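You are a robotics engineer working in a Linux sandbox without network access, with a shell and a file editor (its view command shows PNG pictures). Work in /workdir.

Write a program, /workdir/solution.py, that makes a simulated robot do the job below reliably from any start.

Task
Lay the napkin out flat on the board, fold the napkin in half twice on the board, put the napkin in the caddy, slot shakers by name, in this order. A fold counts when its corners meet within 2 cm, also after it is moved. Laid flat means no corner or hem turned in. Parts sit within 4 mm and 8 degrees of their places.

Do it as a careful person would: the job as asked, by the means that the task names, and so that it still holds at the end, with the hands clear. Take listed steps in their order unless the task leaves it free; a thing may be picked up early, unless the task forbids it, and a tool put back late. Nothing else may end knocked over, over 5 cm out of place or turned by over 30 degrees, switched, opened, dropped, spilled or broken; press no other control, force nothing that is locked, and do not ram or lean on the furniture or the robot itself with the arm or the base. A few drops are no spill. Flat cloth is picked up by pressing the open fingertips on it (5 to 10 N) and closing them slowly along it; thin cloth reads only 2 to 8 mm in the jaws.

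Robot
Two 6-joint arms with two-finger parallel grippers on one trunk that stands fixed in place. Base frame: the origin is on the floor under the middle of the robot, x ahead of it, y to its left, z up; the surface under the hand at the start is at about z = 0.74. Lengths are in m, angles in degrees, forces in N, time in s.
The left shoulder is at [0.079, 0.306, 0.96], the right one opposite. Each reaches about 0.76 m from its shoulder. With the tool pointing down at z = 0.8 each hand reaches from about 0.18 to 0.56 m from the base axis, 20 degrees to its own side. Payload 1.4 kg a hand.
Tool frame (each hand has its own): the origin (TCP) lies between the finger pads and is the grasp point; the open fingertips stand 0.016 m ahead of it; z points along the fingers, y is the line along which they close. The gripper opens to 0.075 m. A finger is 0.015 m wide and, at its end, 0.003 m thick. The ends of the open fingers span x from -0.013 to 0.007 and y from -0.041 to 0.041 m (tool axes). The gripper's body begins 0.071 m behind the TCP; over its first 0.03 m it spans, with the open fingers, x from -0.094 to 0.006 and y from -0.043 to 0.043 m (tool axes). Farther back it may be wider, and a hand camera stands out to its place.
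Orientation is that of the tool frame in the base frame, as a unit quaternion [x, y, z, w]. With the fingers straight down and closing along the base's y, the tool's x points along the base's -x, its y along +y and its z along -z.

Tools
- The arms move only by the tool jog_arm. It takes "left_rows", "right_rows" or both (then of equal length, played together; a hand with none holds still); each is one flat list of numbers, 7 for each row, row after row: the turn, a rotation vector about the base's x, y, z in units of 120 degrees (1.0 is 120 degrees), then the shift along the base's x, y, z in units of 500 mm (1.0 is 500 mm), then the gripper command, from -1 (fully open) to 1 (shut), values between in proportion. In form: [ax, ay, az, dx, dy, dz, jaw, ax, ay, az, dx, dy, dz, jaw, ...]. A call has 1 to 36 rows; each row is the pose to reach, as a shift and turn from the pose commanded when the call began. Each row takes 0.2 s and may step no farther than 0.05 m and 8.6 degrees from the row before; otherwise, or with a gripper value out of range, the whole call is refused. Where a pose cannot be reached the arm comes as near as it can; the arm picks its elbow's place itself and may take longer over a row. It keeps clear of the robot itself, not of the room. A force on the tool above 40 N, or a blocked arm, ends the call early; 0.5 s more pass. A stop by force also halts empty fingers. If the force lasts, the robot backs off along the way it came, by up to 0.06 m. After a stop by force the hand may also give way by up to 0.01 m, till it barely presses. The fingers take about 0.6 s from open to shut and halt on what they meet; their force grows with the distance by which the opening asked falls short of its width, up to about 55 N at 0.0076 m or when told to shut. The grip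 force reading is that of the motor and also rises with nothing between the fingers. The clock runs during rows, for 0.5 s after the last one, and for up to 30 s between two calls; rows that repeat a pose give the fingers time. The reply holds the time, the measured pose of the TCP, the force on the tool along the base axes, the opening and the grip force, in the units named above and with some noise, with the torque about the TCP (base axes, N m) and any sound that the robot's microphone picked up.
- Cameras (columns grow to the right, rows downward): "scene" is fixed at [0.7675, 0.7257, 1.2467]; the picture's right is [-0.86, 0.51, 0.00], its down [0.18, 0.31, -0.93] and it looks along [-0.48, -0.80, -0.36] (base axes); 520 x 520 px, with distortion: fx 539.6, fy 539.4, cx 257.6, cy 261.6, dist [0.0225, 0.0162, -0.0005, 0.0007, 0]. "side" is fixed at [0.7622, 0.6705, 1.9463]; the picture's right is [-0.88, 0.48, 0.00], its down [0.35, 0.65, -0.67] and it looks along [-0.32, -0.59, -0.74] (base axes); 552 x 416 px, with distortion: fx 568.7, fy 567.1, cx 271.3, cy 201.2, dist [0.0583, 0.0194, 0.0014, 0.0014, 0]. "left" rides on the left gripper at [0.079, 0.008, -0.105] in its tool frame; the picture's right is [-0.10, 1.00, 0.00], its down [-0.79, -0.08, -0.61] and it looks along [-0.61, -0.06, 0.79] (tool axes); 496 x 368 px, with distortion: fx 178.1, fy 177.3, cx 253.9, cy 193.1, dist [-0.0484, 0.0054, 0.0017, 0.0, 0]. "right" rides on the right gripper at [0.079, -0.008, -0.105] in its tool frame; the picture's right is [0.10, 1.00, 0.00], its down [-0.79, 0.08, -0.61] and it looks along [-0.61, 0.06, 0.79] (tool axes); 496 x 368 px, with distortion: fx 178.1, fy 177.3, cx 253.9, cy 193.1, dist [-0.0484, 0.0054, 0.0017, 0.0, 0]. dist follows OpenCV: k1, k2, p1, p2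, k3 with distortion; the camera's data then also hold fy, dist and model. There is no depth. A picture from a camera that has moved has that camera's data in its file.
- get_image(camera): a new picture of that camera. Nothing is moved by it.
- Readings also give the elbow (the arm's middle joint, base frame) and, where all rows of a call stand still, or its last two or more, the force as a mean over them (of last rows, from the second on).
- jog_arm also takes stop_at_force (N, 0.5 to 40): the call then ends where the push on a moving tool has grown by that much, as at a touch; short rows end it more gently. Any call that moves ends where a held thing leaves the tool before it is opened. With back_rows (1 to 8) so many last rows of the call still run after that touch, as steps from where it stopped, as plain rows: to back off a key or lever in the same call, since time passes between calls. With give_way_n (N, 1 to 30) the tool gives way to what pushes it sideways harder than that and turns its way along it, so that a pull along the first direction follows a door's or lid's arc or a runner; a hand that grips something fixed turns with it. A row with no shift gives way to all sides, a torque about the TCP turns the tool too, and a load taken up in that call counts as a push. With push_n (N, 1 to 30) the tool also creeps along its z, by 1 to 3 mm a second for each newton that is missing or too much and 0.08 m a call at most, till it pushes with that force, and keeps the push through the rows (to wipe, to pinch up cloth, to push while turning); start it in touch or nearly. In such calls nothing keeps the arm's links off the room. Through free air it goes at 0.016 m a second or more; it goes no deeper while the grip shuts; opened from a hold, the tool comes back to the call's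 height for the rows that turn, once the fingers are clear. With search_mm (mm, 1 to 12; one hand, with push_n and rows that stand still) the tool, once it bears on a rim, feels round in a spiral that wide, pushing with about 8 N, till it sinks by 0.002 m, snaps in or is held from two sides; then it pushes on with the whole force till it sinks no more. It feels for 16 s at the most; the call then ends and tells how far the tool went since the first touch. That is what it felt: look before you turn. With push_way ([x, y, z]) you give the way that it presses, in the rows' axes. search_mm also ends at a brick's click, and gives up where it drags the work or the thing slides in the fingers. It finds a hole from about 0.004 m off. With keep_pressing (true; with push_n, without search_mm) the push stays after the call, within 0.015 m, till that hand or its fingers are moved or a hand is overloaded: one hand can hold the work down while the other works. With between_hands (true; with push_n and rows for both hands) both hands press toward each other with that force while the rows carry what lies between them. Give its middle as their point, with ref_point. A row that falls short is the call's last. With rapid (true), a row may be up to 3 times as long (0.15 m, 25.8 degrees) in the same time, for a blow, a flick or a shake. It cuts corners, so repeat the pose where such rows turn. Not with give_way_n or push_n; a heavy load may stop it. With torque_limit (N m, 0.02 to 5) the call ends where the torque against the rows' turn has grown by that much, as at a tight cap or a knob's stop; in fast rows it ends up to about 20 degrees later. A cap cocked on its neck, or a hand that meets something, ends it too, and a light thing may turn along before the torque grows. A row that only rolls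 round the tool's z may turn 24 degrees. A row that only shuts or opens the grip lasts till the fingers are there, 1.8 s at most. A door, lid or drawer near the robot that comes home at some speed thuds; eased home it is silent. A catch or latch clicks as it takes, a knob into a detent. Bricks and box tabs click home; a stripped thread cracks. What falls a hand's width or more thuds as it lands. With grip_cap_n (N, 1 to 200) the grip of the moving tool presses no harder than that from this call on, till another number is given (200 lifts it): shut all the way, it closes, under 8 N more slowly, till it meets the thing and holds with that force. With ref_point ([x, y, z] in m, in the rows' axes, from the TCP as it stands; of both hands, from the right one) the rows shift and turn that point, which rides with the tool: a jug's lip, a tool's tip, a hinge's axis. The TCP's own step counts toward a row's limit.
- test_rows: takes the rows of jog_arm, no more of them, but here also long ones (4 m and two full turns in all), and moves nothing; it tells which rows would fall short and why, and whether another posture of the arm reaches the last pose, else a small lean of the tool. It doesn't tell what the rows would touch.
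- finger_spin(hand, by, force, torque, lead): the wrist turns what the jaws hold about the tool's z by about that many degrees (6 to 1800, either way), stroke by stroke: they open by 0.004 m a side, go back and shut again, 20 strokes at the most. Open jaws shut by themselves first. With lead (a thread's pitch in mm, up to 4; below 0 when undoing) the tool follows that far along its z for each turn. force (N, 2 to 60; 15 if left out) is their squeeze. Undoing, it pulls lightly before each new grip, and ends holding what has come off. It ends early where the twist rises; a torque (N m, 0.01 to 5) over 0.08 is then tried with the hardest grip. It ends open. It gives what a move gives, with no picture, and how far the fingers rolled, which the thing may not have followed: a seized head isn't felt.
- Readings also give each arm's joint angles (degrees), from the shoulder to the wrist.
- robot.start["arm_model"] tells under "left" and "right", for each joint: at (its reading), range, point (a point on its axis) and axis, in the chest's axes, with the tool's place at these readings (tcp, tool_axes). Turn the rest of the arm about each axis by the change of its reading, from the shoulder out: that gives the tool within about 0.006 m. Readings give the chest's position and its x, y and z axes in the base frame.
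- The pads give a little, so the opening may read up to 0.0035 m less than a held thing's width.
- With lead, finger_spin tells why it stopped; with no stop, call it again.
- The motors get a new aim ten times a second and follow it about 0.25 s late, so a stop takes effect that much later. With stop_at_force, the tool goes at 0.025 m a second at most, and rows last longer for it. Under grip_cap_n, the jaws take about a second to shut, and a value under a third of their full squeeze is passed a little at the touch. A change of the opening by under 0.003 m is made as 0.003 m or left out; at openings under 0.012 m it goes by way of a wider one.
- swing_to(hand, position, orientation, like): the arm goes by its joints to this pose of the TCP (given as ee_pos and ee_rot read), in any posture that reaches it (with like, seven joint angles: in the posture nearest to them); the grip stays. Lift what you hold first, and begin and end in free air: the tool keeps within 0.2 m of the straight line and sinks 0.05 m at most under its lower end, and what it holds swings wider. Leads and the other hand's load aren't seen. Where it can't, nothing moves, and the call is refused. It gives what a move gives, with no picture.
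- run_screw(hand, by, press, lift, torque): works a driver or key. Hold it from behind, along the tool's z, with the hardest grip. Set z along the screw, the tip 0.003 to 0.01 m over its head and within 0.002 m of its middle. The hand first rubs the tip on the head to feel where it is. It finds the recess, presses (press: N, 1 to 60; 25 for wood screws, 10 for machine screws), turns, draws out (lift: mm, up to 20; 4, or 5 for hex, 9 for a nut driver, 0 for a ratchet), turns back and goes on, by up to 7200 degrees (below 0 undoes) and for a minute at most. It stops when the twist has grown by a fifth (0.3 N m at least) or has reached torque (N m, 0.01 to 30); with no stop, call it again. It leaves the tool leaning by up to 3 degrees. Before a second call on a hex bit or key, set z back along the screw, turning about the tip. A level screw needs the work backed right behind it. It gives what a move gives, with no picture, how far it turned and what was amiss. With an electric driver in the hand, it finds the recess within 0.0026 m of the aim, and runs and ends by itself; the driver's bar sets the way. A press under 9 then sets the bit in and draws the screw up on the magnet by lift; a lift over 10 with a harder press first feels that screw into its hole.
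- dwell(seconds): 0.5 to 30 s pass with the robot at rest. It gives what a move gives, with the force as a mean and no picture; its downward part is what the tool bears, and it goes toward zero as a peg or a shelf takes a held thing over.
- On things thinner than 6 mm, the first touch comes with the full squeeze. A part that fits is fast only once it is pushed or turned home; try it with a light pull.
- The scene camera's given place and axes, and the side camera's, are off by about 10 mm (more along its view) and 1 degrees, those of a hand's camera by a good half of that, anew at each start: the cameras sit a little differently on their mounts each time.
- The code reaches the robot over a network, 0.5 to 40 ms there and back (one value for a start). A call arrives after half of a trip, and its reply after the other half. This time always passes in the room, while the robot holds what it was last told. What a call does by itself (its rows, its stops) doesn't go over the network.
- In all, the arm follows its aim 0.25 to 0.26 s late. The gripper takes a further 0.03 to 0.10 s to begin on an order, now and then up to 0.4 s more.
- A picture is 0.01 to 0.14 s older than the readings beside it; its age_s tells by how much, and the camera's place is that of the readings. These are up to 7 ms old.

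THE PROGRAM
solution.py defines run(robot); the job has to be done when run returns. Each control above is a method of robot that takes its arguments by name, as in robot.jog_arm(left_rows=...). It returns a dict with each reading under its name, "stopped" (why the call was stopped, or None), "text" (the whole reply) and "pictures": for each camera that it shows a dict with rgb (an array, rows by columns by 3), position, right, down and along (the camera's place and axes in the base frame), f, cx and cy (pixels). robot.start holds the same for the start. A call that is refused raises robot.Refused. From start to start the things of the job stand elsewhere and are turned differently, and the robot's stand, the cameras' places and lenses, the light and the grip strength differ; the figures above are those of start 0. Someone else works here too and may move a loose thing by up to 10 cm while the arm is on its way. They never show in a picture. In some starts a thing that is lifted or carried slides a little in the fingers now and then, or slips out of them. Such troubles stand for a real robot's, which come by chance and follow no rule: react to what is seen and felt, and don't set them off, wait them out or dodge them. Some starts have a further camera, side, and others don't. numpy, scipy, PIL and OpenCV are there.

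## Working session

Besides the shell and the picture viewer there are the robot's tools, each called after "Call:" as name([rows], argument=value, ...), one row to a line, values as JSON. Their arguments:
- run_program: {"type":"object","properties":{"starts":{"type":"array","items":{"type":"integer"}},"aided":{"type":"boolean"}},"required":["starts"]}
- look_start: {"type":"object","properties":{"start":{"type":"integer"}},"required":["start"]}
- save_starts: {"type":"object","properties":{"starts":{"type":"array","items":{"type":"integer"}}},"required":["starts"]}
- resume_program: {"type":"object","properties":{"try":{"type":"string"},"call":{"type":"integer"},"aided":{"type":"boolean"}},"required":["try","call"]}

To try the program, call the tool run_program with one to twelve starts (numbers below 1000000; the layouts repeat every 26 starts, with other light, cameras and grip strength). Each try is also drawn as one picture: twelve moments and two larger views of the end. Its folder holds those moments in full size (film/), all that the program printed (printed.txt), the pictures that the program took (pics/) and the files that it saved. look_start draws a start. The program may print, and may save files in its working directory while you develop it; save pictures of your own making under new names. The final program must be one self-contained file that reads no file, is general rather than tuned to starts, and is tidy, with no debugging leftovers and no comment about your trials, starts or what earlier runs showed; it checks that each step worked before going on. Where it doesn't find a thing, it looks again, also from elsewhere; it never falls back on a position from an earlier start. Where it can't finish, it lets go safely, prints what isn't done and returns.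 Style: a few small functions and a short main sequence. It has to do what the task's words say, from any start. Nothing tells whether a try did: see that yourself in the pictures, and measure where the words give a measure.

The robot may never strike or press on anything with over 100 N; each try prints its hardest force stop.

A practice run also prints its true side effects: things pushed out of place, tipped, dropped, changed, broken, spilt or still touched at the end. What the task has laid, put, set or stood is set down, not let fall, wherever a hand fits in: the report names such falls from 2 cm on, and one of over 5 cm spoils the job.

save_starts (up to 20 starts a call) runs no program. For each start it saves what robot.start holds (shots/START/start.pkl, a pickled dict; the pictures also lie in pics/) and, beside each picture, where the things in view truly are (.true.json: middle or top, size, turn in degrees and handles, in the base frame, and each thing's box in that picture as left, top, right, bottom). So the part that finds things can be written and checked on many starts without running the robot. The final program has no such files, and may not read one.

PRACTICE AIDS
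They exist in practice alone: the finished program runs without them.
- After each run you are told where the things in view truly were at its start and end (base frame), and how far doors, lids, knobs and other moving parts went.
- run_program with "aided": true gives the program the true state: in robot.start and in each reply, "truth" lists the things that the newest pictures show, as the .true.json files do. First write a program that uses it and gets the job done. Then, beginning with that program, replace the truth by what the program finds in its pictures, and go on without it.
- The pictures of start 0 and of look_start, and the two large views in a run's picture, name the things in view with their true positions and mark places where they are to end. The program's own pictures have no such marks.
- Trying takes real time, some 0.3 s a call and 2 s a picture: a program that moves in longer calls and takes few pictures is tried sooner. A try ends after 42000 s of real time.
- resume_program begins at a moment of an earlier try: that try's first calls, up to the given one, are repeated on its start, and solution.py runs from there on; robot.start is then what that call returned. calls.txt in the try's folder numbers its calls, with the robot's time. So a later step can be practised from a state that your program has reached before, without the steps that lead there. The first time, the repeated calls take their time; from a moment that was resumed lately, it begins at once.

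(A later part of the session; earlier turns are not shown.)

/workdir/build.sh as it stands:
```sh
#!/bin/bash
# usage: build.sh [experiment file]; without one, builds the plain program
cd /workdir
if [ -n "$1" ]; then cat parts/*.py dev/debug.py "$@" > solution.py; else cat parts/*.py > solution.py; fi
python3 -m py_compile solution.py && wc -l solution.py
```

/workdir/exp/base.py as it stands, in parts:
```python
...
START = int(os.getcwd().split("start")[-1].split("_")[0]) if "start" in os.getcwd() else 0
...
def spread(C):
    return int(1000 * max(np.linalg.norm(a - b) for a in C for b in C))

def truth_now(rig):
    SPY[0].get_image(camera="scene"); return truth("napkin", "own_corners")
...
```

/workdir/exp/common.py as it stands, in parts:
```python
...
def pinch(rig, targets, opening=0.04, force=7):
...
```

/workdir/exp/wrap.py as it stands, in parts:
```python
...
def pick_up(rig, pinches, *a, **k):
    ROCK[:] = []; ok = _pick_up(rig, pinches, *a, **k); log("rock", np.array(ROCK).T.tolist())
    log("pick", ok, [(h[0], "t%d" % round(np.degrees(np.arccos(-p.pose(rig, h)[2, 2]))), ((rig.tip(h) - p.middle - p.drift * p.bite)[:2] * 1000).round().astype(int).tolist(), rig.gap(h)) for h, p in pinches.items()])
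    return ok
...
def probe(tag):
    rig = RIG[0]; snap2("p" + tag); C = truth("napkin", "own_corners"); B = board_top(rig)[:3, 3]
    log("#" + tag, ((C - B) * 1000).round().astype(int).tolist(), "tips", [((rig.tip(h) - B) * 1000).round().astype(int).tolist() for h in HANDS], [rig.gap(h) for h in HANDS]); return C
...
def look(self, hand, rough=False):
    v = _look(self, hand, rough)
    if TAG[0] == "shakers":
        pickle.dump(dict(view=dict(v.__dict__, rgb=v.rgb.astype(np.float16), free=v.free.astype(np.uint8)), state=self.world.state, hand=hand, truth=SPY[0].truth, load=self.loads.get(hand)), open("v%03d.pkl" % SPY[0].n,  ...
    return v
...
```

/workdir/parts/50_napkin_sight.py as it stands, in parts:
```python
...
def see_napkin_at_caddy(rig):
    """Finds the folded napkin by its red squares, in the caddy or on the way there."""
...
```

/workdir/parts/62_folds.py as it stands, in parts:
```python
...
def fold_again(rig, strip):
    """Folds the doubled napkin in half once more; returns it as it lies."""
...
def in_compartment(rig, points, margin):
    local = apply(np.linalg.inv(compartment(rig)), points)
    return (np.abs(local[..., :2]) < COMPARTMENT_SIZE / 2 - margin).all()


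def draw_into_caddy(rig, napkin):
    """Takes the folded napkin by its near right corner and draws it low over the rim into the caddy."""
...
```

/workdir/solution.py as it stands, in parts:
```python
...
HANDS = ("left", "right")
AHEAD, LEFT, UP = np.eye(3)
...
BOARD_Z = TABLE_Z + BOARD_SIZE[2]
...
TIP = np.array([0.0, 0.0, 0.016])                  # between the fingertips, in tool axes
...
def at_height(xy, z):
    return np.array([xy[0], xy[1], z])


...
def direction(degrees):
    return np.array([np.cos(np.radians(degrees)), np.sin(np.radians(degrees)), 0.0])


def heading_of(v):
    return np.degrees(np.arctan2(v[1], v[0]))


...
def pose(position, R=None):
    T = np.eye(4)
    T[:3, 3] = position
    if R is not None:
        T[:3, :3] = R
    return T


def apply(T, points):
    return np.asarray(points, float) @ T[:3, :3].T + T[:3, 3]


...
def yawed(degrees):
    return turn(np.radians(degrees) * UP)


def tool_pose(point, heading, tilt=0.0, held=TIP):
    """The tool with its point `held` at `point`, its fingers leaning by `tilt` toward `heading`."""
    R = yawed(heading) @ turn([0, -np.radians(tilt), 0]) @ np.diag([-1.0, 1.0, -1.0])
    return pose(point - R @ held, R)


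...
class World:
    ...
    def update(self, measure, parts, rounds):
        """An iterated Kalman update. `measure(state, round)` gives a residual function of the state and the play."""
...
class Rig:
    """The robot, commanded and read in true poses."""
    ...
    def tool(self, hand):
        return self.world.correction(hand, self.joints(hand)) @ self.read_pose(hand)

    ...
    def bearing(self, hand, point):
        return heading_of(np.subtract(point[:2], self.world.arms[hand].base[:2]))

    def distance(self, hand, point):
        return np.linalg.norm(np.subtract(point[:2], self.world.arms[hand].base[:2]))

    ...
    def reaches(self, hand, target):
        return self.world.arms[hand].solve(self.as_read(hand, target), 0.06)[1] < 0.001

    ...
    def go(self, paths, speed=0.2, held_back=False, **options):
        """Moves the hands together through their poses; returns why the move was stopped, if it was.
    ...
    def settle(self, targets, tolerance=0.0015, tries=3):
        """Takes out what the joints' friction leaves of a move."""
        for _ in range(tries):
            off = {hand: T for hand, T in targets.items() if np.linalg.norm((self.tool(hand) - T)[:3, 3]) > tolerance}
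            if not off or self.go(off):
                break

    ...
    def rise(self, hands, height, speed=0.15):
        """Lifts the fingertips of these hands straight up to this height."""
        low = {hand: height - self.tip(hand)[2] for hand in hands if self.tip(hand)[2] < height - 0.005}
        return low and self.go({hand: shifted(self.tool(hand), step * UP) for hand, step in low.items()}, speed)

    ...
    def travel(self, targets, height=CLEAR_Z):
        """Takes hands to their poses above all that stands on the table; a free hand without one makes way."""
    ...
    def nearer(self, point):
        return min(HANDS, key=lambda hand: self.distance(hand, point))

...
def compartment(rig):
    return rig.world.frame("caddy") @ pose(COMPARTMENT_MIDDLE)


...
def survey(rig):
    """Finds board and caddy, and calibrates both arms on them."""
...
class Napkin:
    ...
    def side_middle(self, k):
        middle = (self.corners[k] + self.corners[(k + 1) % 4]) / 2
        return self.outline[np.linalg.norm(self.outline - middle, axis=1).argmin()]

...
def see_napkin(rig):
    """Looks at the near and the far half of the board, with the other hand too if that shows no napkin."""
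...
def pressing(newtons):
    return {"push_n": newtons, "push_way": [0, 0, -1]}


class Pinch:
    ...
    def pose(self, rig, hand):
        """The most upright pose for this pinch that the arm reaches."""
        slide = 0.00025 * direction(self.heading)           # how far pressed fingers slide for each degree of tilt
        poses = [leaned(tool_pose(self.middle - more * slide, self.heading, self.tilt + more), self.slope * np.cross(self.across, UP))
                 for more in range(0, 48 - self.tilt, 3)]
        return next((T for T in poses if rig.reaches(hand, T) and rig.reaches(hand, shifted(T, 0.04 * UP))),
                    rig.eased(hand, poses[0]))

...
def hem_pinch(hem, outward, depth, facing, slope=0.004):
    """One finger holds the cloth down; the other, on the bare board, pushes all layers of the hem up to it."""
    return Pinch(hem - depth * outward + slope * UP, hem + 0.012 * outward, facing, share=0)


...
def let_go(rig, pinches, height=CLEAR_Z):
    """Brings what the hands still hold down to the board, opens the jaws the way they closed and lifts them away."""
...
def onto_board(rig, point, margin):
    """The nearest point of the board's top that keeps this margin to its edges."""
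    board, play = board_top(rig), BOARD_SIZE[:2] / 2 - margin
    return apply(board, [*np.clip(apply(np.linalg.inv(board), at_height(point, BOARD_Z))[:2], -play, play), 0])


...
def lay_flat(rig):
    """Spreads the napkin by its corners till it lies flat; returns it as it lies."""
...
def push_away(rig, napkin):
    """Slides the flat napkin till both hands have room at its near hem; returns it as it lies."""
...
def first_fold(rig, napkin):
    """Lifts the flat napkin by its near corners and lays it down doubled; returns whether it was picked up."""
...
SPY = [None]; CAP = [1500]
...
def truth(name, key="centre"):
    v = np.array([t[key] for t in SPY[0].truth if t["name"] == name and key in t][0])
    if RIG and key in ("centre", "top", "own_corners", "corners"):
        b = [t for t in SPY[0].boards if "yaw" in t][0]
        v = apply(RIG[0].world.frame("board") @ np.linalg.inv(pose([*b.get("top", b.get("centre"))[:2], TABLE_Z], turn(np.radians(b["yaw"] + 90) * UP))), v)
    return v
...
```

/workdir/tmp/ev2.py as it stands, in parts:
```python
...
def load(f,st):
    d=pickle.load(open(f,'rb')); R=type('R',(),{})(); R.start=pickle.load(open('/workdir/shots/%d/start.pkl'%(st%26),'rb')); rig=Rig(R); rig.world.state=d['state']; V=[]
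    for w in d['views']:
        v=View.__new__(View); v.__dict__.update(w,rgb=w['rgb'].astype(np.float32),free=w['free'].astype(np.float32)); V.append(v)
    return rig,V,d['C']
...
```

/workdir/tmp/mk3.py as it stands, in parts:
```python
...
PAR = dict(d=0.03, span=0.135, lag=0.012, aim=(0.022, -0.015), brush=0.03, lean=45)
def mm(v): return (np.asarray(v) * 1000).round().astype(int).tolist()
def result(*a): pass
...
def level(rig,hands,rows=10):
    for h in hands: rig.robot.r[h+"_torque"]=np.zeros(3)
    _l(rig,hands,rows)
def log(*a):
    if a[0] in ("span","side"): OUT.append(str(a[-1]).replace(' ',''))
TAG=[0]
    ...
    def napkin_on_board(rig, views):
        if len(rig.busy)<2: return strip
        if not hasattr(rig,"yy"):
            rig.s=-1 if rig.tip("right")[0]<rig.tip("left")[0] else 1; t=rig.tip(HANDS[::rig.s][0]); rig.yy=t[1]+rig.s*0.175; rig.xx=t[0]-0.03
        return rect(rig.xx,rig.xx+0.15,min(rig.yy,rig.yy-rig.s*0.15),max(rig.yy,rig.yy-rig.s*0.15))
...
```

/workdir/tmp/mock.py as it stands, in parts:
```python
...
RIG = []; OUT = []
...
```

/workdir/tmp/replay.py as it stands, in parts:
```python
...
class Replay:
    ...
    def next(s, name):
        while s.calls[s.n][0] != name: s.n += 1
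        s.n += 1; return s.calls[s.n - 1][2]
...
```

```bash
cd /workdir; cat >> exp/wrap.py <<'EOF'
def relook(rig, hand):
    try: napkin_on_board(rig, [rig.look(hand)])
    except Exception as e: log("relook", e)
EOF
cat > exp/r3.py <<'EOF'
def swivel(rig, pad, angle):
    legs = int(abs(angle) / 32) + 1
    shares = np.linspace(0, 1, 4 * legs + 1)
    goal = np.maximum(onto_board(rig, pad.middle, 0.122), [0.33, -9, 0])
    path = [pad.middle + min(4 * share, 1) * (goal - pad.middle) for share in shares]
    hand = rig.nearer(goal)
    headings = rig.bearing(hand, goal) + angle * (shares - 0.5)
    tilt = next((tilt for tilt in range(0, 36, 4) if all(
        rig.reaches(hand, tool_pose(point + 0.01 * UP, heading, tilt)) for point, heading in zip(path, headings))), 36)
    log("swivel", hand, round(angle), "tilt", tilt)
    rig.openings[hand] = 0.06
    above = {hand: tool_pose(path[0] + 0.02 * UP, headings[0], tilt)}
    if not rig.travel(above):
        rig.settle(above, 0.002)
        for k in range(0, 4 * legs, 4):
            level(rig, [hand], 3 if k else 10)
            R, tip = rig.tool(hand)[:3, :3], rig.tip(hand)
            turns = [yawed(heading - headings[k]) @ R for heading in headings[k + 1:k + 5]]
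            rig.go({hand: [pose(at_height(point, tip[2]) - R @ TIP, R) for point, R in zip(path[k + 1:], turns)]}, 0.06, **pressing(7))
    rig.rise([hand], BOARD_Z + 0.04, 0.08)
def side_carry(rig, n):
    inside = compartment(rig); centre = inside[:3, 3]
    out = direction(n.yaw - 90); corner = n.side_middle(2); pinch = hem_pinch(corner, out, 0.04, 0, 0.002)
    hand = min(HANDS, key=lambda hand: max(rig.distance(hand, corner), rig.distance(hand, centre - 0.08 * LEFT)))
    if pick_up(rig, {hand: pinch}, 0.022):
        probe("heldC"); tip = rig.tip(hand); h = 0.795
        way = -inside[:3, 1]; end = centre + 0.06 * way; H = heading_of(way) + 90
        P = [(tip, h, pinch.heading), (centre - 0.2 * way if tip[1] > centre[1] + 0.22 else tip, 0.805, H), (centre - 0.05 * way, 0.805, H), (end - 0.04 * way, 0.79, H), (end, 0.762, H)]
        rig.go({hand: [tool_pose(at_height(p, z), heading) for p, z, heading in P]}, 0.07); probe("carried")
    let_go(rig, {hand: pinch})
    see_napkin_at_caddy(rig); result(rig, "caddy")
VARIANTS = {0: dict(span=0.138, brush=0.03), 1: dict(span=0.128, brush=0.03), 2: dict(span=0.138, brush=0, carry="side"), 3: dict(span=0.148, brush=0.03), 4: dict(span=0.128, brush=0, carry="side"),
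            6: dict(span=0.138, brush=0.03), 7: dict(span=0.148, brush=0, carry="side"), 9: dict(span=0.138, brush=0), 12: dict(span=0.128, brush=0.03), 13: dict(span=0.138, brush=0.03, carry="side"),
            14: dict(span=0.138, brush=0.03), 19: dict(span=0.148, brush=0.03)}
def experiment(robot):
    V = VARIANTS[START % 26]; log("V", V); PAR.update(V); CAP[0] = 330
    rig = Rig(robot); survey(rig); RIG[:] = [rig]
    n = lay_flat(rig); log("FLAT"); CAP[0] = SPY[0].t + 130
    while not first_fold(rig, push_away(rig, n), 0.027): n = lay_flat(rig)
    TAG[0] = "strip"; n = see_napkin(rig); result(rig, "strip"); CAP[0] = SPY[0].t + 130
    n = fold_again(rig, n); log("clock", time.strftime("%H:%M:%S"))
    if spread(truth("napkin", "own_corners")) > 80: return
    CAP[0] = SPY[0].t + 90; TAG[0] = "carry"
    if V.get("carry") == "side":
        swivel(rig, n, 180 if START % 2 else -180); TAG[0] = "swivelled"; n = see_napkin(rig); result(rig, "swivelled"); side_carry(rig, n)
    else:
        draw_into_caddy(rig, n); n = see_napkin_at_caddy(rig); result(rig, "caddy"); log("inside", in_compartment(rig, n.outline, -0.003))
    log("in caddy", mm(apply(np.linalg.inv(compartment(rig)), truth_now(rig))), "clock", time.strftime("%H:%M:%S"))
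EOF
./build.sh exp/base.py exp/wrap.py exp/r3.py; python3 tmp/mk3.py | head -5; python3 -m pyflakes solution.py 2>/dev/null | head; cat tmp/mock.py
```

```text
1811 solution.py
0 [ 0.41  -0.222] 42s 22s -1 heldE[l21 r32] [-50,80,0] top2[l18 r32] mid[l27 r32] low[l33 r32] freeE[l42 r32] downA[l42 r45] opened[l42 r45] end[l42 r45] heldC[l0 r2] carried[l0 r0] end[l0 r0]
1 [ 0.502 -0.015] 41s 21s -1 heldE[l7 r32] [0,0,0] top2[l18 r32] mid[l21 r32] low[l27 r32] freeE[l33 r32] downA[l33 r45] opened[l33 r45] end[l33 r45] heldC[l0 r2] carried[l0 r0] end[l0 r0]
2 [0.515 0.082] 41s 21s -1 heldE[l4 r35] [0,0,0] top2[l12 r32] mid[l15 r32] low[l15 r32] freeE[l21 r32] downA[l21 r45] opened[l21 r45] end[l21 r45] heldC[l0 r2] carried[l0 r0] end[l0 r0]
3 [ 0.463 -0.058] 41s 21s -1 heldE[l4 r32] [0,0,0] top2[l18 r32] mid[l24 r32] low[l27 r32] freeE[l33 r32] downA[l33 r45] opened[l33 r45] end[l33 r45] heldC[l0 r2] carried[l0 r0] end[l0 r0]
4 [ 0.344 -0.21 ] 42s 22s -1 heldE[l21 r32] [-40,70,0] top2[l21 r32] mid[l30 r32] low[l36 r32] freeE[l42 r32] downA[l42 r45] opened[l42 r45] end[l42 r45] heldC[l0 r2] carried[l0 r0] end[l0 r0]
"""Ideal kinematic stand-in for the robot: catches errors and tells leans and misses."""
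import glob, pickle, json, sys, os, time
for f in sorted(glob.glob('/workdir/parts/*.py')): exec(open(f).read())
np.set_printoptions(suppress=True, linewidth=200, precision=3)
def log(*a): VERB and print("   ", *a)
VERB = 0
def probe(tag):
    r = RIG[0]; OUT.append("%s[%s]" % (tag, " ".join("%s%d" % (h[0], round(np.degrees(np.arccos(min(1, -r.tool(h)[2, 2]))))) + ("!%d" % (1000 * r.robot.miss[h]) if r.robot.miss[h] > 0.002 else "") for h in HANDS)))
    r.robot.miss = dict.fromkeys(HANDS, 0)
def snap2(*a): pass
def rocked(*a): pass
class Fake:
    def __init__(s, k):
        s.start = pickle.load(open(f'/workdir/shots/{k}/start.pkl', 'rb')); s.r = dict(s.start); s.miss = dict.fromkeys(HANDS, 0); s.t = 0
        s.arms = {h: Arm(s.start["arm_model"][h], s.start["chest position"]) for h in HANDS}
    def jog_arm(s, **kw):
        s.r = dict(s.r, stopped=None, text="")
        for h in HANDS:
            if h + "_rows" in kw:
                rows = np.reshape(kw[h + "_rows"], (-1, 7)); assert len(rows) <= 36; A = pose(s.r[h + "_ee_pos"], Rotation.from_quat(s.r[h + "_ee_rot"]).as_matrix()); n = len(rows)
                for row in rows[::-3][::-1]:
                    T = nudged(A, np.r_[row[3:6] * 0.5, np.radians(row[:3] * 120)]); q, m = s.arms[h].solve(T); s.miss[h] = max(s.miss[h], m)
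                if "push_n" in kw: T[2, 3] -= apply(T, TIP)[2] - BOARD_Z
                s.r[h + "_ee_pos"], s.r[h + "_ee_rot"] = T[:3, 3], Rotation.from_matrix(T[:3, :3]).as_quat()
                s.r[h + "_joint angles"] = np.insert(np.degrees(q), 2, 0); s.r[h + "_finger_gap"] = max((1 - row[6]) / 2 * 0.075, 0.003)
        s.t += 0.2 * n + 0.5
        return s.r
    def test_rows(s, **kw): return dict(text="every row is in reach")
RIG = []; OUT = []
def make(k):
    rig = Rig(Fake(k)); T = {}; RIG[:] = [rig]; OUT[:] = []
    for f in glob.glob(f'/workdir/shots/{k}/pics/*.true.json'):
        for t in json.load(open(f))['things']: T.setdefault(t['name'], t)
    c = np.array(T['caddy'].get('top', T['caddy'].get('centre'))); c[0] += 0.036 * ('top' in T['caddy']); b = T['board'].get('top', T['board'].get('centre'))
    rig.world.reset("board", b); rig.world.reset("caddy", c); rig.look = lambda *a, **k: None; rig.things = T
    return rig
def rect(x0, x1, y0, y1):
    g = Grid(((x0 + x1) / 2, (y0 + y1) / 2), (0.5, 0.5), 0.001)
    return Napkin((g.xy[..., 0] > x0) & (g.xy[..., 0] < x1) & (g.xy[..., 1] > y0) & (g.xy[..., 1] < y1), g, BOARD_Z)
SEEN = [None]
def napkin_on_board(rig, views): return SEEN[0]
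```

```bash
cd /workdir; cat parts/20_view.py parts/30_world.py
```

```text
# ---------------------------------------------------------------- pictures

def sample(image, uv):
    uv = np.asarray(uv, np.float32)
    flat = uv if uv.ndim == 3 else uv.reshape(-1, 1, 2)
    values = cv2.remap(image, flat, None, cv2.INTER_LINEAR, borderMode=cv2.BORDER_CONSTANT)
    return values.reshape(uv.shape[:-1] + image.shape[2:])


def tones(rgb):
    """Brightness, and the logs of red over green and of green over blue."""
    logs = np.log(np.maximum(rgb, 0) + 4)
    return rgb.max(-1), logs[..., 0] - logs[..., 1], logs[..., 1] - logs[..., 2]


def is_board(rgb):
    value, red, yellow = tones(rgb)
    return (value > 45) & (yellow > 0.14) & (red > 0.06) & (red < 0.08 + 0.75 * yellow)


def is_caddy(rgb):
    value, red, yellow = tones(rgb)
    return (value > 15) & (red > 0.15) & (yellow > 0.04) & (red > 0.08 + 0.75 * yellow)


def is_check(rgb):
    """The red and pink squares of the napkin."""
    value, red, yellow = tones(rgb)
    return (value > 30) & (red > 0.22) & (yellow < 0.04 + 0.1 * red)


def is_table(rgb):
    value, red, yellow = tones(rgb)
    return (value > 55) & (np.abs(red) < 0.11) & (np.abs(yellow) < 0.14)


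class View:
    """A picture and the pose of the camera that took it."""

    def __init__(self, picture):
        self.rgb = picture["rgb"].astype(np.float32)
        self.focal = np.array([picture["f"], picture.get("fy", picture["f"])])
        self.centre = np.array([picture["cx"], picture["cy"]])
        self.dist = np.array(picture.get("dist", np.zeros(5)), float)
        axes = np.transpose([picture["right"], picture["down"], picture["along"]])
        self.pose = pose(picture["position"], Rotation.from_matrix(axes).as_matrix())
        self.free = np.ones(self.rgb.shape[:2], np.float32)

    @property
    def place(self):
        return self.pose[:3, 3]

    def project(self, points, T=None):
        T = self.pose if T is None else T
        local = (np.asarray(points) - T[:3, 3]) @ T[:3, :3]
        x, y = np.moveaxis(local[..., :2] / np.maximum(local[..., 2:], 1e-3), -1, 0)
        k1, k2, p1, p2, k3 = self.dist
        r = np.minimum(x * x + y * y, 5)
        scale = 1 + r * (k1 + r * (k2 + r * k3))
        bent = [x * scale + 2 * p1 * x * y + p2 * (r + 2 * x * x), y * scale + p1 * (r + 2 * y * y) + 2 * p2 * x * y]
        return np.stack(bent, -1) * self.focal + self.centre

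    def rays(self, uv):
        flat = ((np.asarray(uv, float) - self.centre) / self.focal).reshape(-1, 1, 2)
        flat = cv2.undistortPointsIter(flat, np.eye(3), self.dist, None, None, (3, 30, 1e-9)).reshape(-1, 2)
        return np.c_[flat, np.ones(len(flat))] @ self.pose[:3, :3].T

    def on_plane(self, uv, z):
        rays = self.rays(uv)
        return self.place + rays * ((z - self.place[2]) / rays[:, 2:])

    def colours(self, points):
        """The colour at each point, and whether the point is in free view."""
        uv = self.project(points)
        return sample(self.rgb, uv), (sample(self.free, uv) > 0.99) & self.faces(points)

    def faces(self, points):
        """Whether the points lie in front of the camera and clear of the robot's platform."""
        rays = np.asarray(points) - self.place
        passing = self.place[0] + rays[..., 0] * np.clip((PLATFORM_EDGE[2] - self.place[2]) / rays[..., 2], 0, 1)
        return (rays @ self.pose[:3, 2] > 0.03) & (passing > PLATFORM_EDGE[0])

    def hide(self, points, margin=3):
        """Marks the hull of these points as covered."""
        hull = cv2.convexHull(np.clip(self.project(points), -2000, 2000).astype(np.int32))
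        cv2.fillConvexPoly(self.free, hull, 0)
        cv2.polylines(self.free, [hull], True, 0, 2 * margin)

    def hide_gripper(self, tool, opening, margin=3):
        for side in (-1, 1):
            inner = opening / 2
            tip = [[x, side * (inner + y), 0.016] for x in (-0.013, 0.006) for y in (0, 0.003)]
            root = [[x, side * (inner + y), -0.071] for x in (-0.094, 0.006) for y in (0, 0.024)]
            self.hide(apply(tool, tip + root), margin)
        body = [[x, y, z] for x in (-0.094, 0.006) for y in (-0.05, 0.05) for z in (-0.066, -0.13)]
        self.hide(apply(tool, body), margin)


class Grid:
    """A level raster on which pictures are laid out as seen from above; rows run along x, columns along y."""

    def __init__(self, middle, size, step):
        self.step = step
        self.origin = np.asarray(middle[:2]) - np.asarray(size[:2]) / 2
        self.shape = tuple(np.round(np.asarray(size[:2]) / step).astype(int) + 1)
        self.xy = self.place(np.stack(np.indices(self.shape), -1))

    def place(self, cell):
        return self.origin + np.asarray(cell) * self.step

    def cell(self, xy):
        return (np.asarray(xy)[..., :2] - self.origin) / self.step

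    def picture(self, view, z):
        return view.colours(np.dstack([self.xy, np.full(self.shape, z)]))

    def peak(self, score):
        return self.place(np.unravel_index(np.argmax(score), self.shape))


def white_of(view):
    """The colour cast of a camera, taken from the pale table top."""
    rgb, seen = Grid((0.5, 0), (0.5, 1.6), 0.01).picture(view, TABLE_Z)
    value, red, yellow = tones(rgb)
    rgb = rgb[seen & (value < 250) & (np.abs(red - 0.05) < 0.2) & (np.abs(yellow - 0.08) < 0.25)]
    if len(rgb) < 20:
        return np.ones(3, np.float32)
    rgb = rgb[rgb[:, 1] >= np.percentile(rgb[:, 1], 60)]
    return np.median(rgb / rgb[:, 1:2], axis=0).astype(np.float32)


def find_checks(views):
    """The rough middle of the napkin: the place where red and white squares lie thickest together."""
    grid, score = Grid((0.45, 0), (0.8, 1.6), 0.004), 0
    for view in views:
        rgb, seen = grid.picture(view, BOARD_Z + 0.01)
        red, white = (ndimage.uniform_filter(1.0 * (seen & test(rgb)), 8) for test in (is_check, is_table))
        score = score + ndimage.gaussian_filter(red * white, 14)
    return grid.peak(score) if score.max() > 0.02 else None


def find_rectangle(views, belongs, size, near, within):
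    """The rough middle of a rectangle of this size and colour that has other colours around it."""
    grid = Grid(near, size[:2] + 2 * within + 0.06, 0.005)
    evidence = np.zeros(grid.shape)
    for view in views:
        rgb, seen = grid.picture(view, BOARD_Z)
        cloth = ndimage.uniform_filter(1.0 * is_check(rgb), 9) * (belongs is is_board) > 0.1
        known = is_table(rgb) | is_board(rgb) | is_caddy(rgb)
        steepness = unit(view.place - at_height(near, BOARD_Z))[2]
        evidence += seen * steepness ** 2 * np.where(belongs(rgb) | cloth, 1.0, -1.0 * known)

    def total(extra):
        window = np.round((size[:2] + extra) / grid.step).astype(int)
        return ndimage.uniform_filter(evidence, window, mode="constant") * window.prod()

    score = total(0) - 2 * (total(0.06) - total(0))
    score[np.linalg.norm(grid.xy - near, axis=-1) > within] = 0
    return grid.peak(score) if score.max() > 0.1 * size[:2].prod() / grid.step ** 2 else None


def box_outline(size, eye, count=36):
    """Points on the outline of a box as seen from `eye`, with their outward and lengthwise directions."""
    rows = []
    for axis, sign in ((0, 1), (0, -1), (1, 1), (1, -1)):
        out, along = sign * np.eye(3)[axis], np.eye(3)[1 - axis]
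        middle = out * size[axis] / 2
        middle = middle + UP * (0 if (eye - middle) @ out > 0 else size[2])
        rows += [(middle + s * size[1 - axis] * along, out, along) for s in np.linspace(-0.47, 0.47, count)]
    return np.moveaxis(np.array(rows), 1, 0)


def find_edges(view, points, outward, along, belongs, reach):
    """Seeks the step from a thing's colour to the table's across each outline point."""
    uv = view.project(points)
    tangent = unit(view.project(points + 1e-3 * along) - uv)
    normal = tangent[:, ::-1] * [-1, 1]
    normal *= np.sign(((view.project(points + 1e-3 * outward) - uv) * normal).sum(1))[:, None]
    steps = np.arange(-reach - 4, reach + 4.1, 0.5)
    line = uv[:, None] + steps[:, None] * normal[:, None]
    rgb = sum(sample(view.rgb, line + k * tangent[:, None]) for k in (-1.5, 0, 1.5)) / 3
    free = sample(view.free, line) > 0.99
    signal = rgb @ ([1, 1, -2] if belongs is is_board else [0, -1, 0])
    drop = -ndimage.gaussian_filter1d(signal, 1.8, axis=1, order=1)
    fits = np.roll(belongs(rgb) & free, 5, 1) & np.roll(is_table(rgb) & free, -5, 1)
    fits &= (drop > 1.5) & (drop >= np.roll(drop, 1, 1)) & (drop >= np.roll(drop, -1, 1))
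    fits[:, :8] = fits[:, -8:] = False
    found = fits.any(1) & view.faces(points + 0.005 * outward)
    best = np.where(fits, drop, 0).argmax(1)[found]
    before, peak, after = (drop[found, best + k] for k in (-1, 0, 1))
    offset = steps[best] + 0.25 * (before - after) / (before - 2 * peak + after - 1e-9)
    return found, uv[found] + offset[:, None] * normal[found], normal[found]


def find_fingertip(brightness, near):
    """The point of the dark finger that stands near this pixel."""
    left, top = np.round(near).astype(int) - [30, 28]
    patch = cv2.GaussianBlur(brightness, (0, 0), 0.6)[top:top + 70, left:left + 60]
    patch = cv2.resize(patch, None, fx=4, fy=4, interpolation=cv2.INTER_CUBIC)
    dark, behind = np.percentile(patch, 4), np.median(patch[:110])
    for _ in range(2):
        labels, count = ndimage.label(patch < (dark + behind) / 2)
        feet = np.bincount(labels[-1], minlength=count + 1)[1:]
        if not feet.any():
            return None
        rows, columns = np.nonzero(labels == 1 + feet.argmax())
        row, column = rows.min(), columns[rows < rows.min() + 8].mean()
        if row < 16 or not 12 < column < 228:
            return None
        behind = np.median(patch[row - 14:row - 8, int(column) - 12:int(column) + 12])
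    return np.array([left + column / 4 - 0.375, top + row / 4 - 0.5]) if behind > dark + 40 else None


# ---------------------------------------------------------------- calibration

class World:
    """Estimates the arms' errors and the poses of board and caddy together, from the hands' pictures."""

    PARTS = {"left": slice(0, 20), "right": slice(20, 40), "board": slice(40, 43), "caddy": slice(43, 46)}
    BOXES = {"board": (BOARD_SIZE, is_board), "caddy": (CADDY_SIZE, is_caddy)}
    PLAY = np.r_[[0.001] * 3, [0.003] * 3]          # what the joints' play adds to one picture
    LOST = np.array([0.025, 0.025, 0.06])

    def __init__(self, start):
        self.arms = {hand: Arm(start["arm_model"][hand], start["chest position"]) for hand in HANDS}
        self.state = np.zeros(46)
        self.covariance = np.diag(np.r_[Arm.ERROR_SPREAD, Arm.ERROR_SPREAD, self.LOST, self.LOST] ** 2)

    def reset(self, name, xy):
        part = self.PARTS[name]
        self.state[part] = [xy[0], xy[1], 0]
        self.covariance[part, :] = self.covariance[:, part] = 0
        self.covariance[part, part] = np.diag(self.LOST ** 2)

    def loosen(self):
        """Allows for board and caddy having slid a little."""
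        self.covariance[40:, 40:] += np.diag(np.tile([0.003, 0.003, 0.008], 2) ** 2)

    def frame(self, name, state=None):
        """The frame of the board or caddy, at the middle of its underside."""
        x, y, yaw = (self.state if state is None else state)[self.PARTS[name]]
        return pose([x, y, TABLE_Z], turn(yaw * UP))

    def correction(self, hand, q, state=None):
        return self.arms[hand].correction(q, (self.state if state is None else state)[self.PARTS[hand]])

    def mount(self, hand, state=None):
        """The true camera in the frame of the camera as given."""
        errors = (self.state if state is None else state)[self.PARTS[hand]]
        return pose(errors[14:17], turn(errors[17:20]))

    def update(self, measure, parts, rounds):
        """An iterated Kalman update. `measure(state, round)` gives a residual function of the state and the play."""
        prior = np.r_[self.state, np.zeros(6)]
        information = np.zeros((52, 52))
        information[:46, :46] = np.linalg.inv(self.covariance)
        information[46:, 46:] = np.diag(self.PLAY ** -2.0)
        active = np.r_[tuple(self.PARTS[part] for part in parts) + (slice(46, 52),)]
        state, total = prior.copy(), information
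        for scale in rounds:
            residual = measure(state, scale)
            for _ in range(3):
                error = residual(state)
                jacobian = np.zeros((len(error), 52))
                for k in active:
                    jacobian[:, k] = (residual(state + 1e-5 * np.eye(52)[k]) - error) / 1e-5
                weighted = jacobian.T / (1 + (error / scale) ** 2)
                total = information + weighted @ jacobian
                state -= np.linalg.solve(total, weighted @ error + information @ (state - prior))
        self.state, self.covariance = state[:46], np.linalg.inv(total)[:46, :46]
        return state

    def register(self, hand, view, q, rough=False):
        """Fits a hand's picture to the outlines of board and caddy; returns how many edge points of each were found and in view."""
        given, counts = view.given_pose, {}

        def camera(state):
            return nudged(self.correction(hand, q, state) @ given @ self.mount(hand, state), state[46:])

        def measure(state, scale):
            view.pose, edges = camera(state), {}
            for name, (size, belongs) in self.BOXES.items():
                T = self.frame(name, state)
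                points, outward, along = box_outline(size, apply(np.linalg.inv(T), view.place))
                found, uv, normal = find_edges(view, apply(T, points), outward @ T[:3, :3].T, along @ T[:3, :3].T,
                                               belongs, round(6 * scale))
                edges[name] = points[found], uv, normal
                counts[name] = found.sum(), view.colours(apply(T, points))[1].sum()

            def residual(state):
                T = camera(state)
                return np.concatenate([((view.project(apply(self.frame(name, state), points), T) - uv) * normal).sum(1)
                                       for name, (points, uv, normal) in edges.items()])
            return residual

        view.pose = camera(self.update(measure, (hand, "board", "caddy"), (5, 3, 1.5, 0.5) if rough else (1.5, 0.5)))
        return counts

    def register_fingers(self, hand, view, brightness):
        """Fits the camera's mount to where it sees the open fingertips; returns whether it saw both."""
        points = apply(view.tool_in_camera, [FINGER_POINT * [1, -1, 1], FINGER_POINT])
        seen = [find_fingertip(brightness, uv) for uv in view.project(points, self.mount(hand))]
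        if any(tip is None for tip in seen):
            return False
        self.update(lambda *_: lambda state: 2 * (view.project(points, self.mount(hand, state)) - seen).ravel(),
                    (hand,), (100,))
        return True
```

```bash
cd /workdir; cat tmp/sh.py tmp/v7.py; ls runs/094*/ -d; ls exp; python3 - <<'EOF'
import glob,json
for k in range(26):
    T={}
    for f in glob.glob(f'/workdir/shots/{k}/pics/*.true.json'):
        for t in json.load(open(f))['things']: T.setdefault(t['name'],t)
    b=T['board'].get('top',T['board'].get('centre'))
    print(k,[round(x,2) for x in b[:2]],[(n[:3],[round(x,3) for x in t['centre']]) for n,t in T.items() if 'shaker' in n and 'centre' in t], [n for n in T if 'shaker' not in n] if k<2 else '')
EOF
```

```text
import glob,pickle,sys,json
for f in sorted(glob.glob('/workdir/parts/*.py')): exec(open(f).read())
np.set_printoptions(suppress=True, linewidth=200, precision=3)
_R={}
def loadv(f):
    st=int(f.split('start')[-1].split('/')[0]); d=pickle.load(open(f,'rb'))
    if st%26 not in _R:
        R=type('R',(),{})(); R.start=pickle.load(open('/workdir/shots/%d/start.pkl'%(st%26),'rb')); rig=Rig(R); T={}
        for g in glob.glob('/workdir/shots/%d/pics/*.true.json'%(st%26)):
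            for t in json.load(open(g))['things']: T.setdefault(t['name'],t)
        rig.things=T; _R[st%26]=rig
    rig=_R[st%26]; rig.world.state=d['state']; w=d['view']
    v=View.__new__(View); v.__dict__.update(w,rgb=w['rgb'].astype(np.float32),free=w['free'].astype(np.float32))
    b=([t for t in d['truth'] if t['name']=='board' and 'top' in t]+[rig.things['board']])[0]
    M=rig.world.frame('board')@np.linalg.inv(pose([*b['top'][:2],TABLE_Z],yawed(b['yaw']+90)))
    S={t['name'].split()[0]:dict(t,c=apply(M,t['centre'])) for t in d['truth'] if t['name'].endswith(' shaker')}
    return rig,v,S,d
exec(open('/workdir/tmp/sh.py').read())
ims=[]; seen_keys={}
for f in sorted(glob.glob('/workdir/runs/094_start*/v*.pkl')):
    rig,v,S,d=loadv(f)
    for n,t in S.items():
        if t.get('tilt',0)<80: continue
        c=t['c']; ray=v.place-c
        if not v.colours(c+np.array([[.04,0,0],[-.04,0,0],[0,.04,0],[0,-.04,0]]))[1].all() or unit(ray)[2]<0.72: continue
        key=(f.split('/')[3],n,tuple((c[:2]*30).round()))
        seen_keys[key]=seen_keys.get(key,0)+1
        if seen_keys[key]>2: continue
        if len(ims)==0: print(t)
        g=Grid(c,(0.15,0.15),0.001); rgb,seen=g.picture(v,c[2]); im=np.clip(rgb*1.3,0,255).astype(np.uint8)[::-1,::-1,::-1].copy()
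        cv2.putText(im,'%s:%s %s %d'%(key[0][9:],f[-7:-4],n[:3],c[2]*1000),(2,10),0,0.36,(0,255,0),1); ims.append(im)
print(len(ims))
while len(ims)%9: ims.append(ims[0]*0)
cv2.imwrite('/workdir/tmp/m.png',np.vstack([np.hstack(ims[i:i+9]) for i in range(0,len(ims),9)]))
runs/094_start10/
runs/094_start12/
runs/094_start13/
runs/094_start14/
runs/094_start2/
runs/094_start21/
runs/094_start5/
runs/094_start7/
runs/094_start9/
base.py
cloth.py
common.py
e1.py
e10.py
e11.py
e12.py
e13.py
e14.py
e15.py
e16.py
e17.py
e18.py
e19.py
e2.py
e20.py
e21.py
e3.py
e4.py
e5.py
e6.py
e7.py
e8.py
e9.py
f1.py
f2.py
f3.py
f4.py
f5.py
f6.py
f7.py
g1.py
g2.py
g3.py
g4.py
g5.py
h1.py
p1.py
p10.py
p11.py
p12.py
p13.py
p14.py
p15.py
p16.py
p17.py
p18.py
p19.py
p2.py
p3.py
p4.py
p5.py
p6.py
p7.py
p8.py
p9.py
q1.py
q2.py
r1.py
r2.py
r3.py
wrap.py
0 [0.41, -0.22] [('che', [0.553, 0.094, 0.778]), ('chi', [0.3, 0.094, 0.788]), ('bas', [0.451, 0.136, 0.788]), ('gar', [0.352, 0.026, 0.788]), ('fen', [0.382, 0.163, 0.788]), ('sha', [0.356, 0.102, 0.753])] ['napkin', 'board', 'caddy']
1 [0.5, -0.01] [('che', [0.559, 0.274, 0.788]), ('chi', [0.401, 0.349, 0.788]), ('bas', [0.656, 0.322, 0.778]), ('gar', [0.388, 0.241, 0.788]), ('fen', [0.476, 0.354, 0.788]), ('sha', [0.47, 0.316, 0.753])] ['napkin', 'board', 'caddy']
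2 [0.52, 0.08] [('che', [0.625, 0.342, 0.788]), ('chi', [0.319, 0.401, 0.778]), ('bas', [0.598, 0.429, 0.788]), ('gar', [0.419, 0.372, 0.788]), ('fen', [0.486, 0.45, 0.788]), ('sha', [0.518, 0.405, 0.753])] 
3 [0.46, -0.06] [('che', [0.551, 0.263, 0.788]), ('chi', [0.356, 0.306, 0.788]), ('bas', [0.509, 0.315, 0.788]), ('gar', [0.33, 0.196, 0.788]), ('fen', [0.422, 0.328, 0.788]), ('sha', [0.432, 0.282, 0.753])] 
4 [0.34, -0.21] [('che', [0.442, 0.068, 0.788]), ('chi', [0.285, 0.179, 0.788]), ('bas', [0.425, 0.147, 0.788]), ('gar', [0.279, 0.035, 0.788]), ('fen', [0.365, 0.092, 0.788]), ('sha', [0.334, 0.11, 0.753])] 
5 [0.36, 0.34] [('che', [0.437, 0.629, 0.788]), ('chi', [0.246, 0.72, 0.788]), ('bas', [0.443, 0.71, 0.788]), ('gar', [0.234, 0.647, 0.788]), ('fen', [0.312, 0.719, 0.788]), ('sha', [0.344, 0.686, 0.753])] 
6 [0.51, -0.12] [('che', [0.52, 0.219, 0.788]), ('chi', [0.365, 0.276, 0.788]), ('bas', [0.622, 0.268, 0.778]), ('gar', [0.371, 0.168, 0.788]), ('fen', [0.433, 0.243, 0.788]), ('sha', [0.459, 0.234, 0.753])] 
7 [0.41, -0.01] [('che', [0.482, 0.283, 0.788]), ('chi', [0.281, 0.364, 0.788]), ('bas', [0.501, 0.37, 0.788]), ('gar', [0.351, 0.264, 0.788]), ('fen', [0.422, 0.32, 0.788]), ('sha', [0.411, 0.341, 0.753])] 
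8 [0.47, -0.06] [('che', [0.589, 0.208, 0.788]), ('chi', [0.282, 0.279, 0.778]), ('bas', [0.579, 0.306, 0.788]), ('gar', [0.465, 0.229, 0.788]), ('fen', [0.491, 0.3, 0.788]), ('sha', [0.484, 0.278, 0.753])] 
9 [0.44, 0.14] [('che', [0.464, 0.389, 0.788]), ('chi', [0.338, 0.529, 0.788]), ('bas', [0.505, 0.513, 0.788]), ('gar', [0.311, 0.392, 0.788]), ('fen', [0.425, 0.504, 0.788]), ('sha', [0.405, 0.459, 0.753])] 
10 [0.41, -0.11] [('che', [0.465, 0.176, 0.788]), ('chi', [0.299, 0.269, 0.788]), ('bas', [0.559, 0.253, 0.778]), ('gar', [0.305, 0.195, 0.788]), ('fen', [0.428, 0.243, 0.788]), ('sha', [0.357, 0.221, 0.753])] 
11 [0.5, -0.1] [('che', [0.649, 0.159, 0.778]), ('chi', [0.396, 0.263, 0.788]), ('bas', [0.622, 0.279, 0.778]), ('gar', [0.418, 0.155, 0.788]), ('fen', [0.547, 0.232, 0.788]), ('sha', [0.462, 0.216, 0.753])] 
12 [0.51, -0.2] [('che', [0.634, 0.085, 0.788]), ('chi', [0.331, 0.137, 0.778]), ('bas', [0.643, 0.159, 0.788]), ('gar', [0.459, 0.07, 0.788]), ('fen', [0.48, 0.173, 0.788]), ('sha', [0.537, 0.142, 0.753])] 
13 [0.44, -0.26] [('che', [0.613, 0.032, 0.778]), ('chi', [0.294, 0.038, 0.788]), ('bas', [0.501, 0.108, 0.788]), ('gar', [0.396, 0.016, 0.788]), ('fen', [0.419, 0.124, 0.788]), ('sha', [0.421, 0.095, 0.753])] 
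14 [0.4, 0.2] [('che', [0.458, 0.458, 0.788]), ('chi', [0.266, 0.518, 0.788]), ('bas', [0.473, 0.543, 0.788]), ('gar', [0.326, 0.467, 0.788]), ('fen', [0.408, 0.574, 0.788]), ('sha', [0.397, 0.505, 0.753])] 
15 [0.49, -0.01] [('che', [0.62, 0.263, 0.788]), ('chi', [0.318, 0.313, 0.758]), ('bas', [0.629, 0.351, 0.788]), ('gar', [0.513, 0.264, 0.788]), ('fen', [0.513, 0.37, 0.788]), ('sha', [0.517, 0.321, 0.753])] 
16 [0.41, -0.0] [('che', [0.444, 0.279, 0.788]), ('chi', [0.323, 0.376, 0.788]), ('bas', [0.459, 0.35, 0.788]), ('gar', [0.25, 0.266, 0.788]), ('fen', [0.37, 0.304, 0.788]), ('sha', [0.384, 0.31, 0.753])] 
17 [0.51, -0.1] [('che', [0.651, 0.165, 0.778]), ('chi', [0.357, 0.271, 0.788]), ('bas', [0.538, 0.25, 0.788]), ('gar', [0.43, 0.186, 0.788]), ('fen', [0.477, 0.258, 0.788]), ('sha', [0.477, 0.228, 0.753])] 
18 [0.5, -0.01] [('che', [0.589, 0.291, 0.788]), ('chi', [0.381, 0.379, 0.788]), ('bas', [0.593, 0.353, 0.788]), ('gar', [0.375, 0.234, 0.788]), ('fen', [0.513, 0.311, 0.788]), ('sha', [0.484, 0.31, 0.753])] 
19 [0.46, 0.04] [('che', [0.514, 0.317, 0.788]), ('chi', [0.306, 0.413, 0.788]), ('bas', [0.612, 0.428, 0.778]), ('gar', [0.324, 0.344, 0.788]), ('fen', [0.407, 0.372, 0.788]), ('sha', [0.423, 0.378, 0.753])] 
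20 [0.47, -0.06] [('che', [0.522, 0.212, 0.788]), ('chi', [0.416, 0.303, 0.788]), ('bas', [0.544, 0.305, 0.788]), ('gar', [0.323, 0.189, 0.788]), ('fen', [0.475, 0.233, 0.788]), ('sha', [0.437, 0.261, 0.753])] 
21 [0.36, -0.07] [('che', [0.412, 0.207, 0.788]), ('chi', [0.228, 0.289, 0.788]), ('bas', [0.506, 0.315, 0.778]), ('gar', [0.207, 0.219, 0.788]), ('fen', [0.351, 0.276, 0.788]), ('sha', [0.322, 0.248, 0.753])] 
22 [0.46, -0.11] [('che', [0.534, 0.148, 0.788]), ('chi', [0.409, 0.229, 0.788]), ('bas', [0.555, 0.252, 0.788]), ('gar', [0.277, 0.186, 0.778]), ('fen', [0.472, 0.225, 0.788]), ('sha', [0.446, 0.201, 0.753])] 
23 [0.35, -0.26] [('che', [0.412, 0.017, 0.788]), ('chi', [0.247, 0.064, 0.788]), ('bas', [0.423, 0.079, 0.788]), ('gar', [0.302, 0.03, 0.788]), ('fen', [0.365, 0.114, 0.788]), ('sha', [0.376, 0.062, 0.753])] 
24 [0.41, -0.01] [('che', [0.509, 0.284, 0.788]), ('chi', [0.364, 0.373, 0.788]), ('bas', [0.514, 0.372, 0.788]), ('gar', [0.317, 0.296, 0.788]), ('fen', [0.438, 0.349, 0.788]), ('sha', [0.454, 0.324, 0.753])] 
25 [0.46, -0.06] [('che', [0.543, 0.182, 0.788]), ('chi', [0.274, 0.321, 0.778]), ('bas', [0.51, 0.323, 0.788]), ('gar', [0.382, 0.192, 0.788]), ('fen', [0.469, 0.234, 0.788]), ('sha', [0.467, 0.263, 0.753])] 
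```

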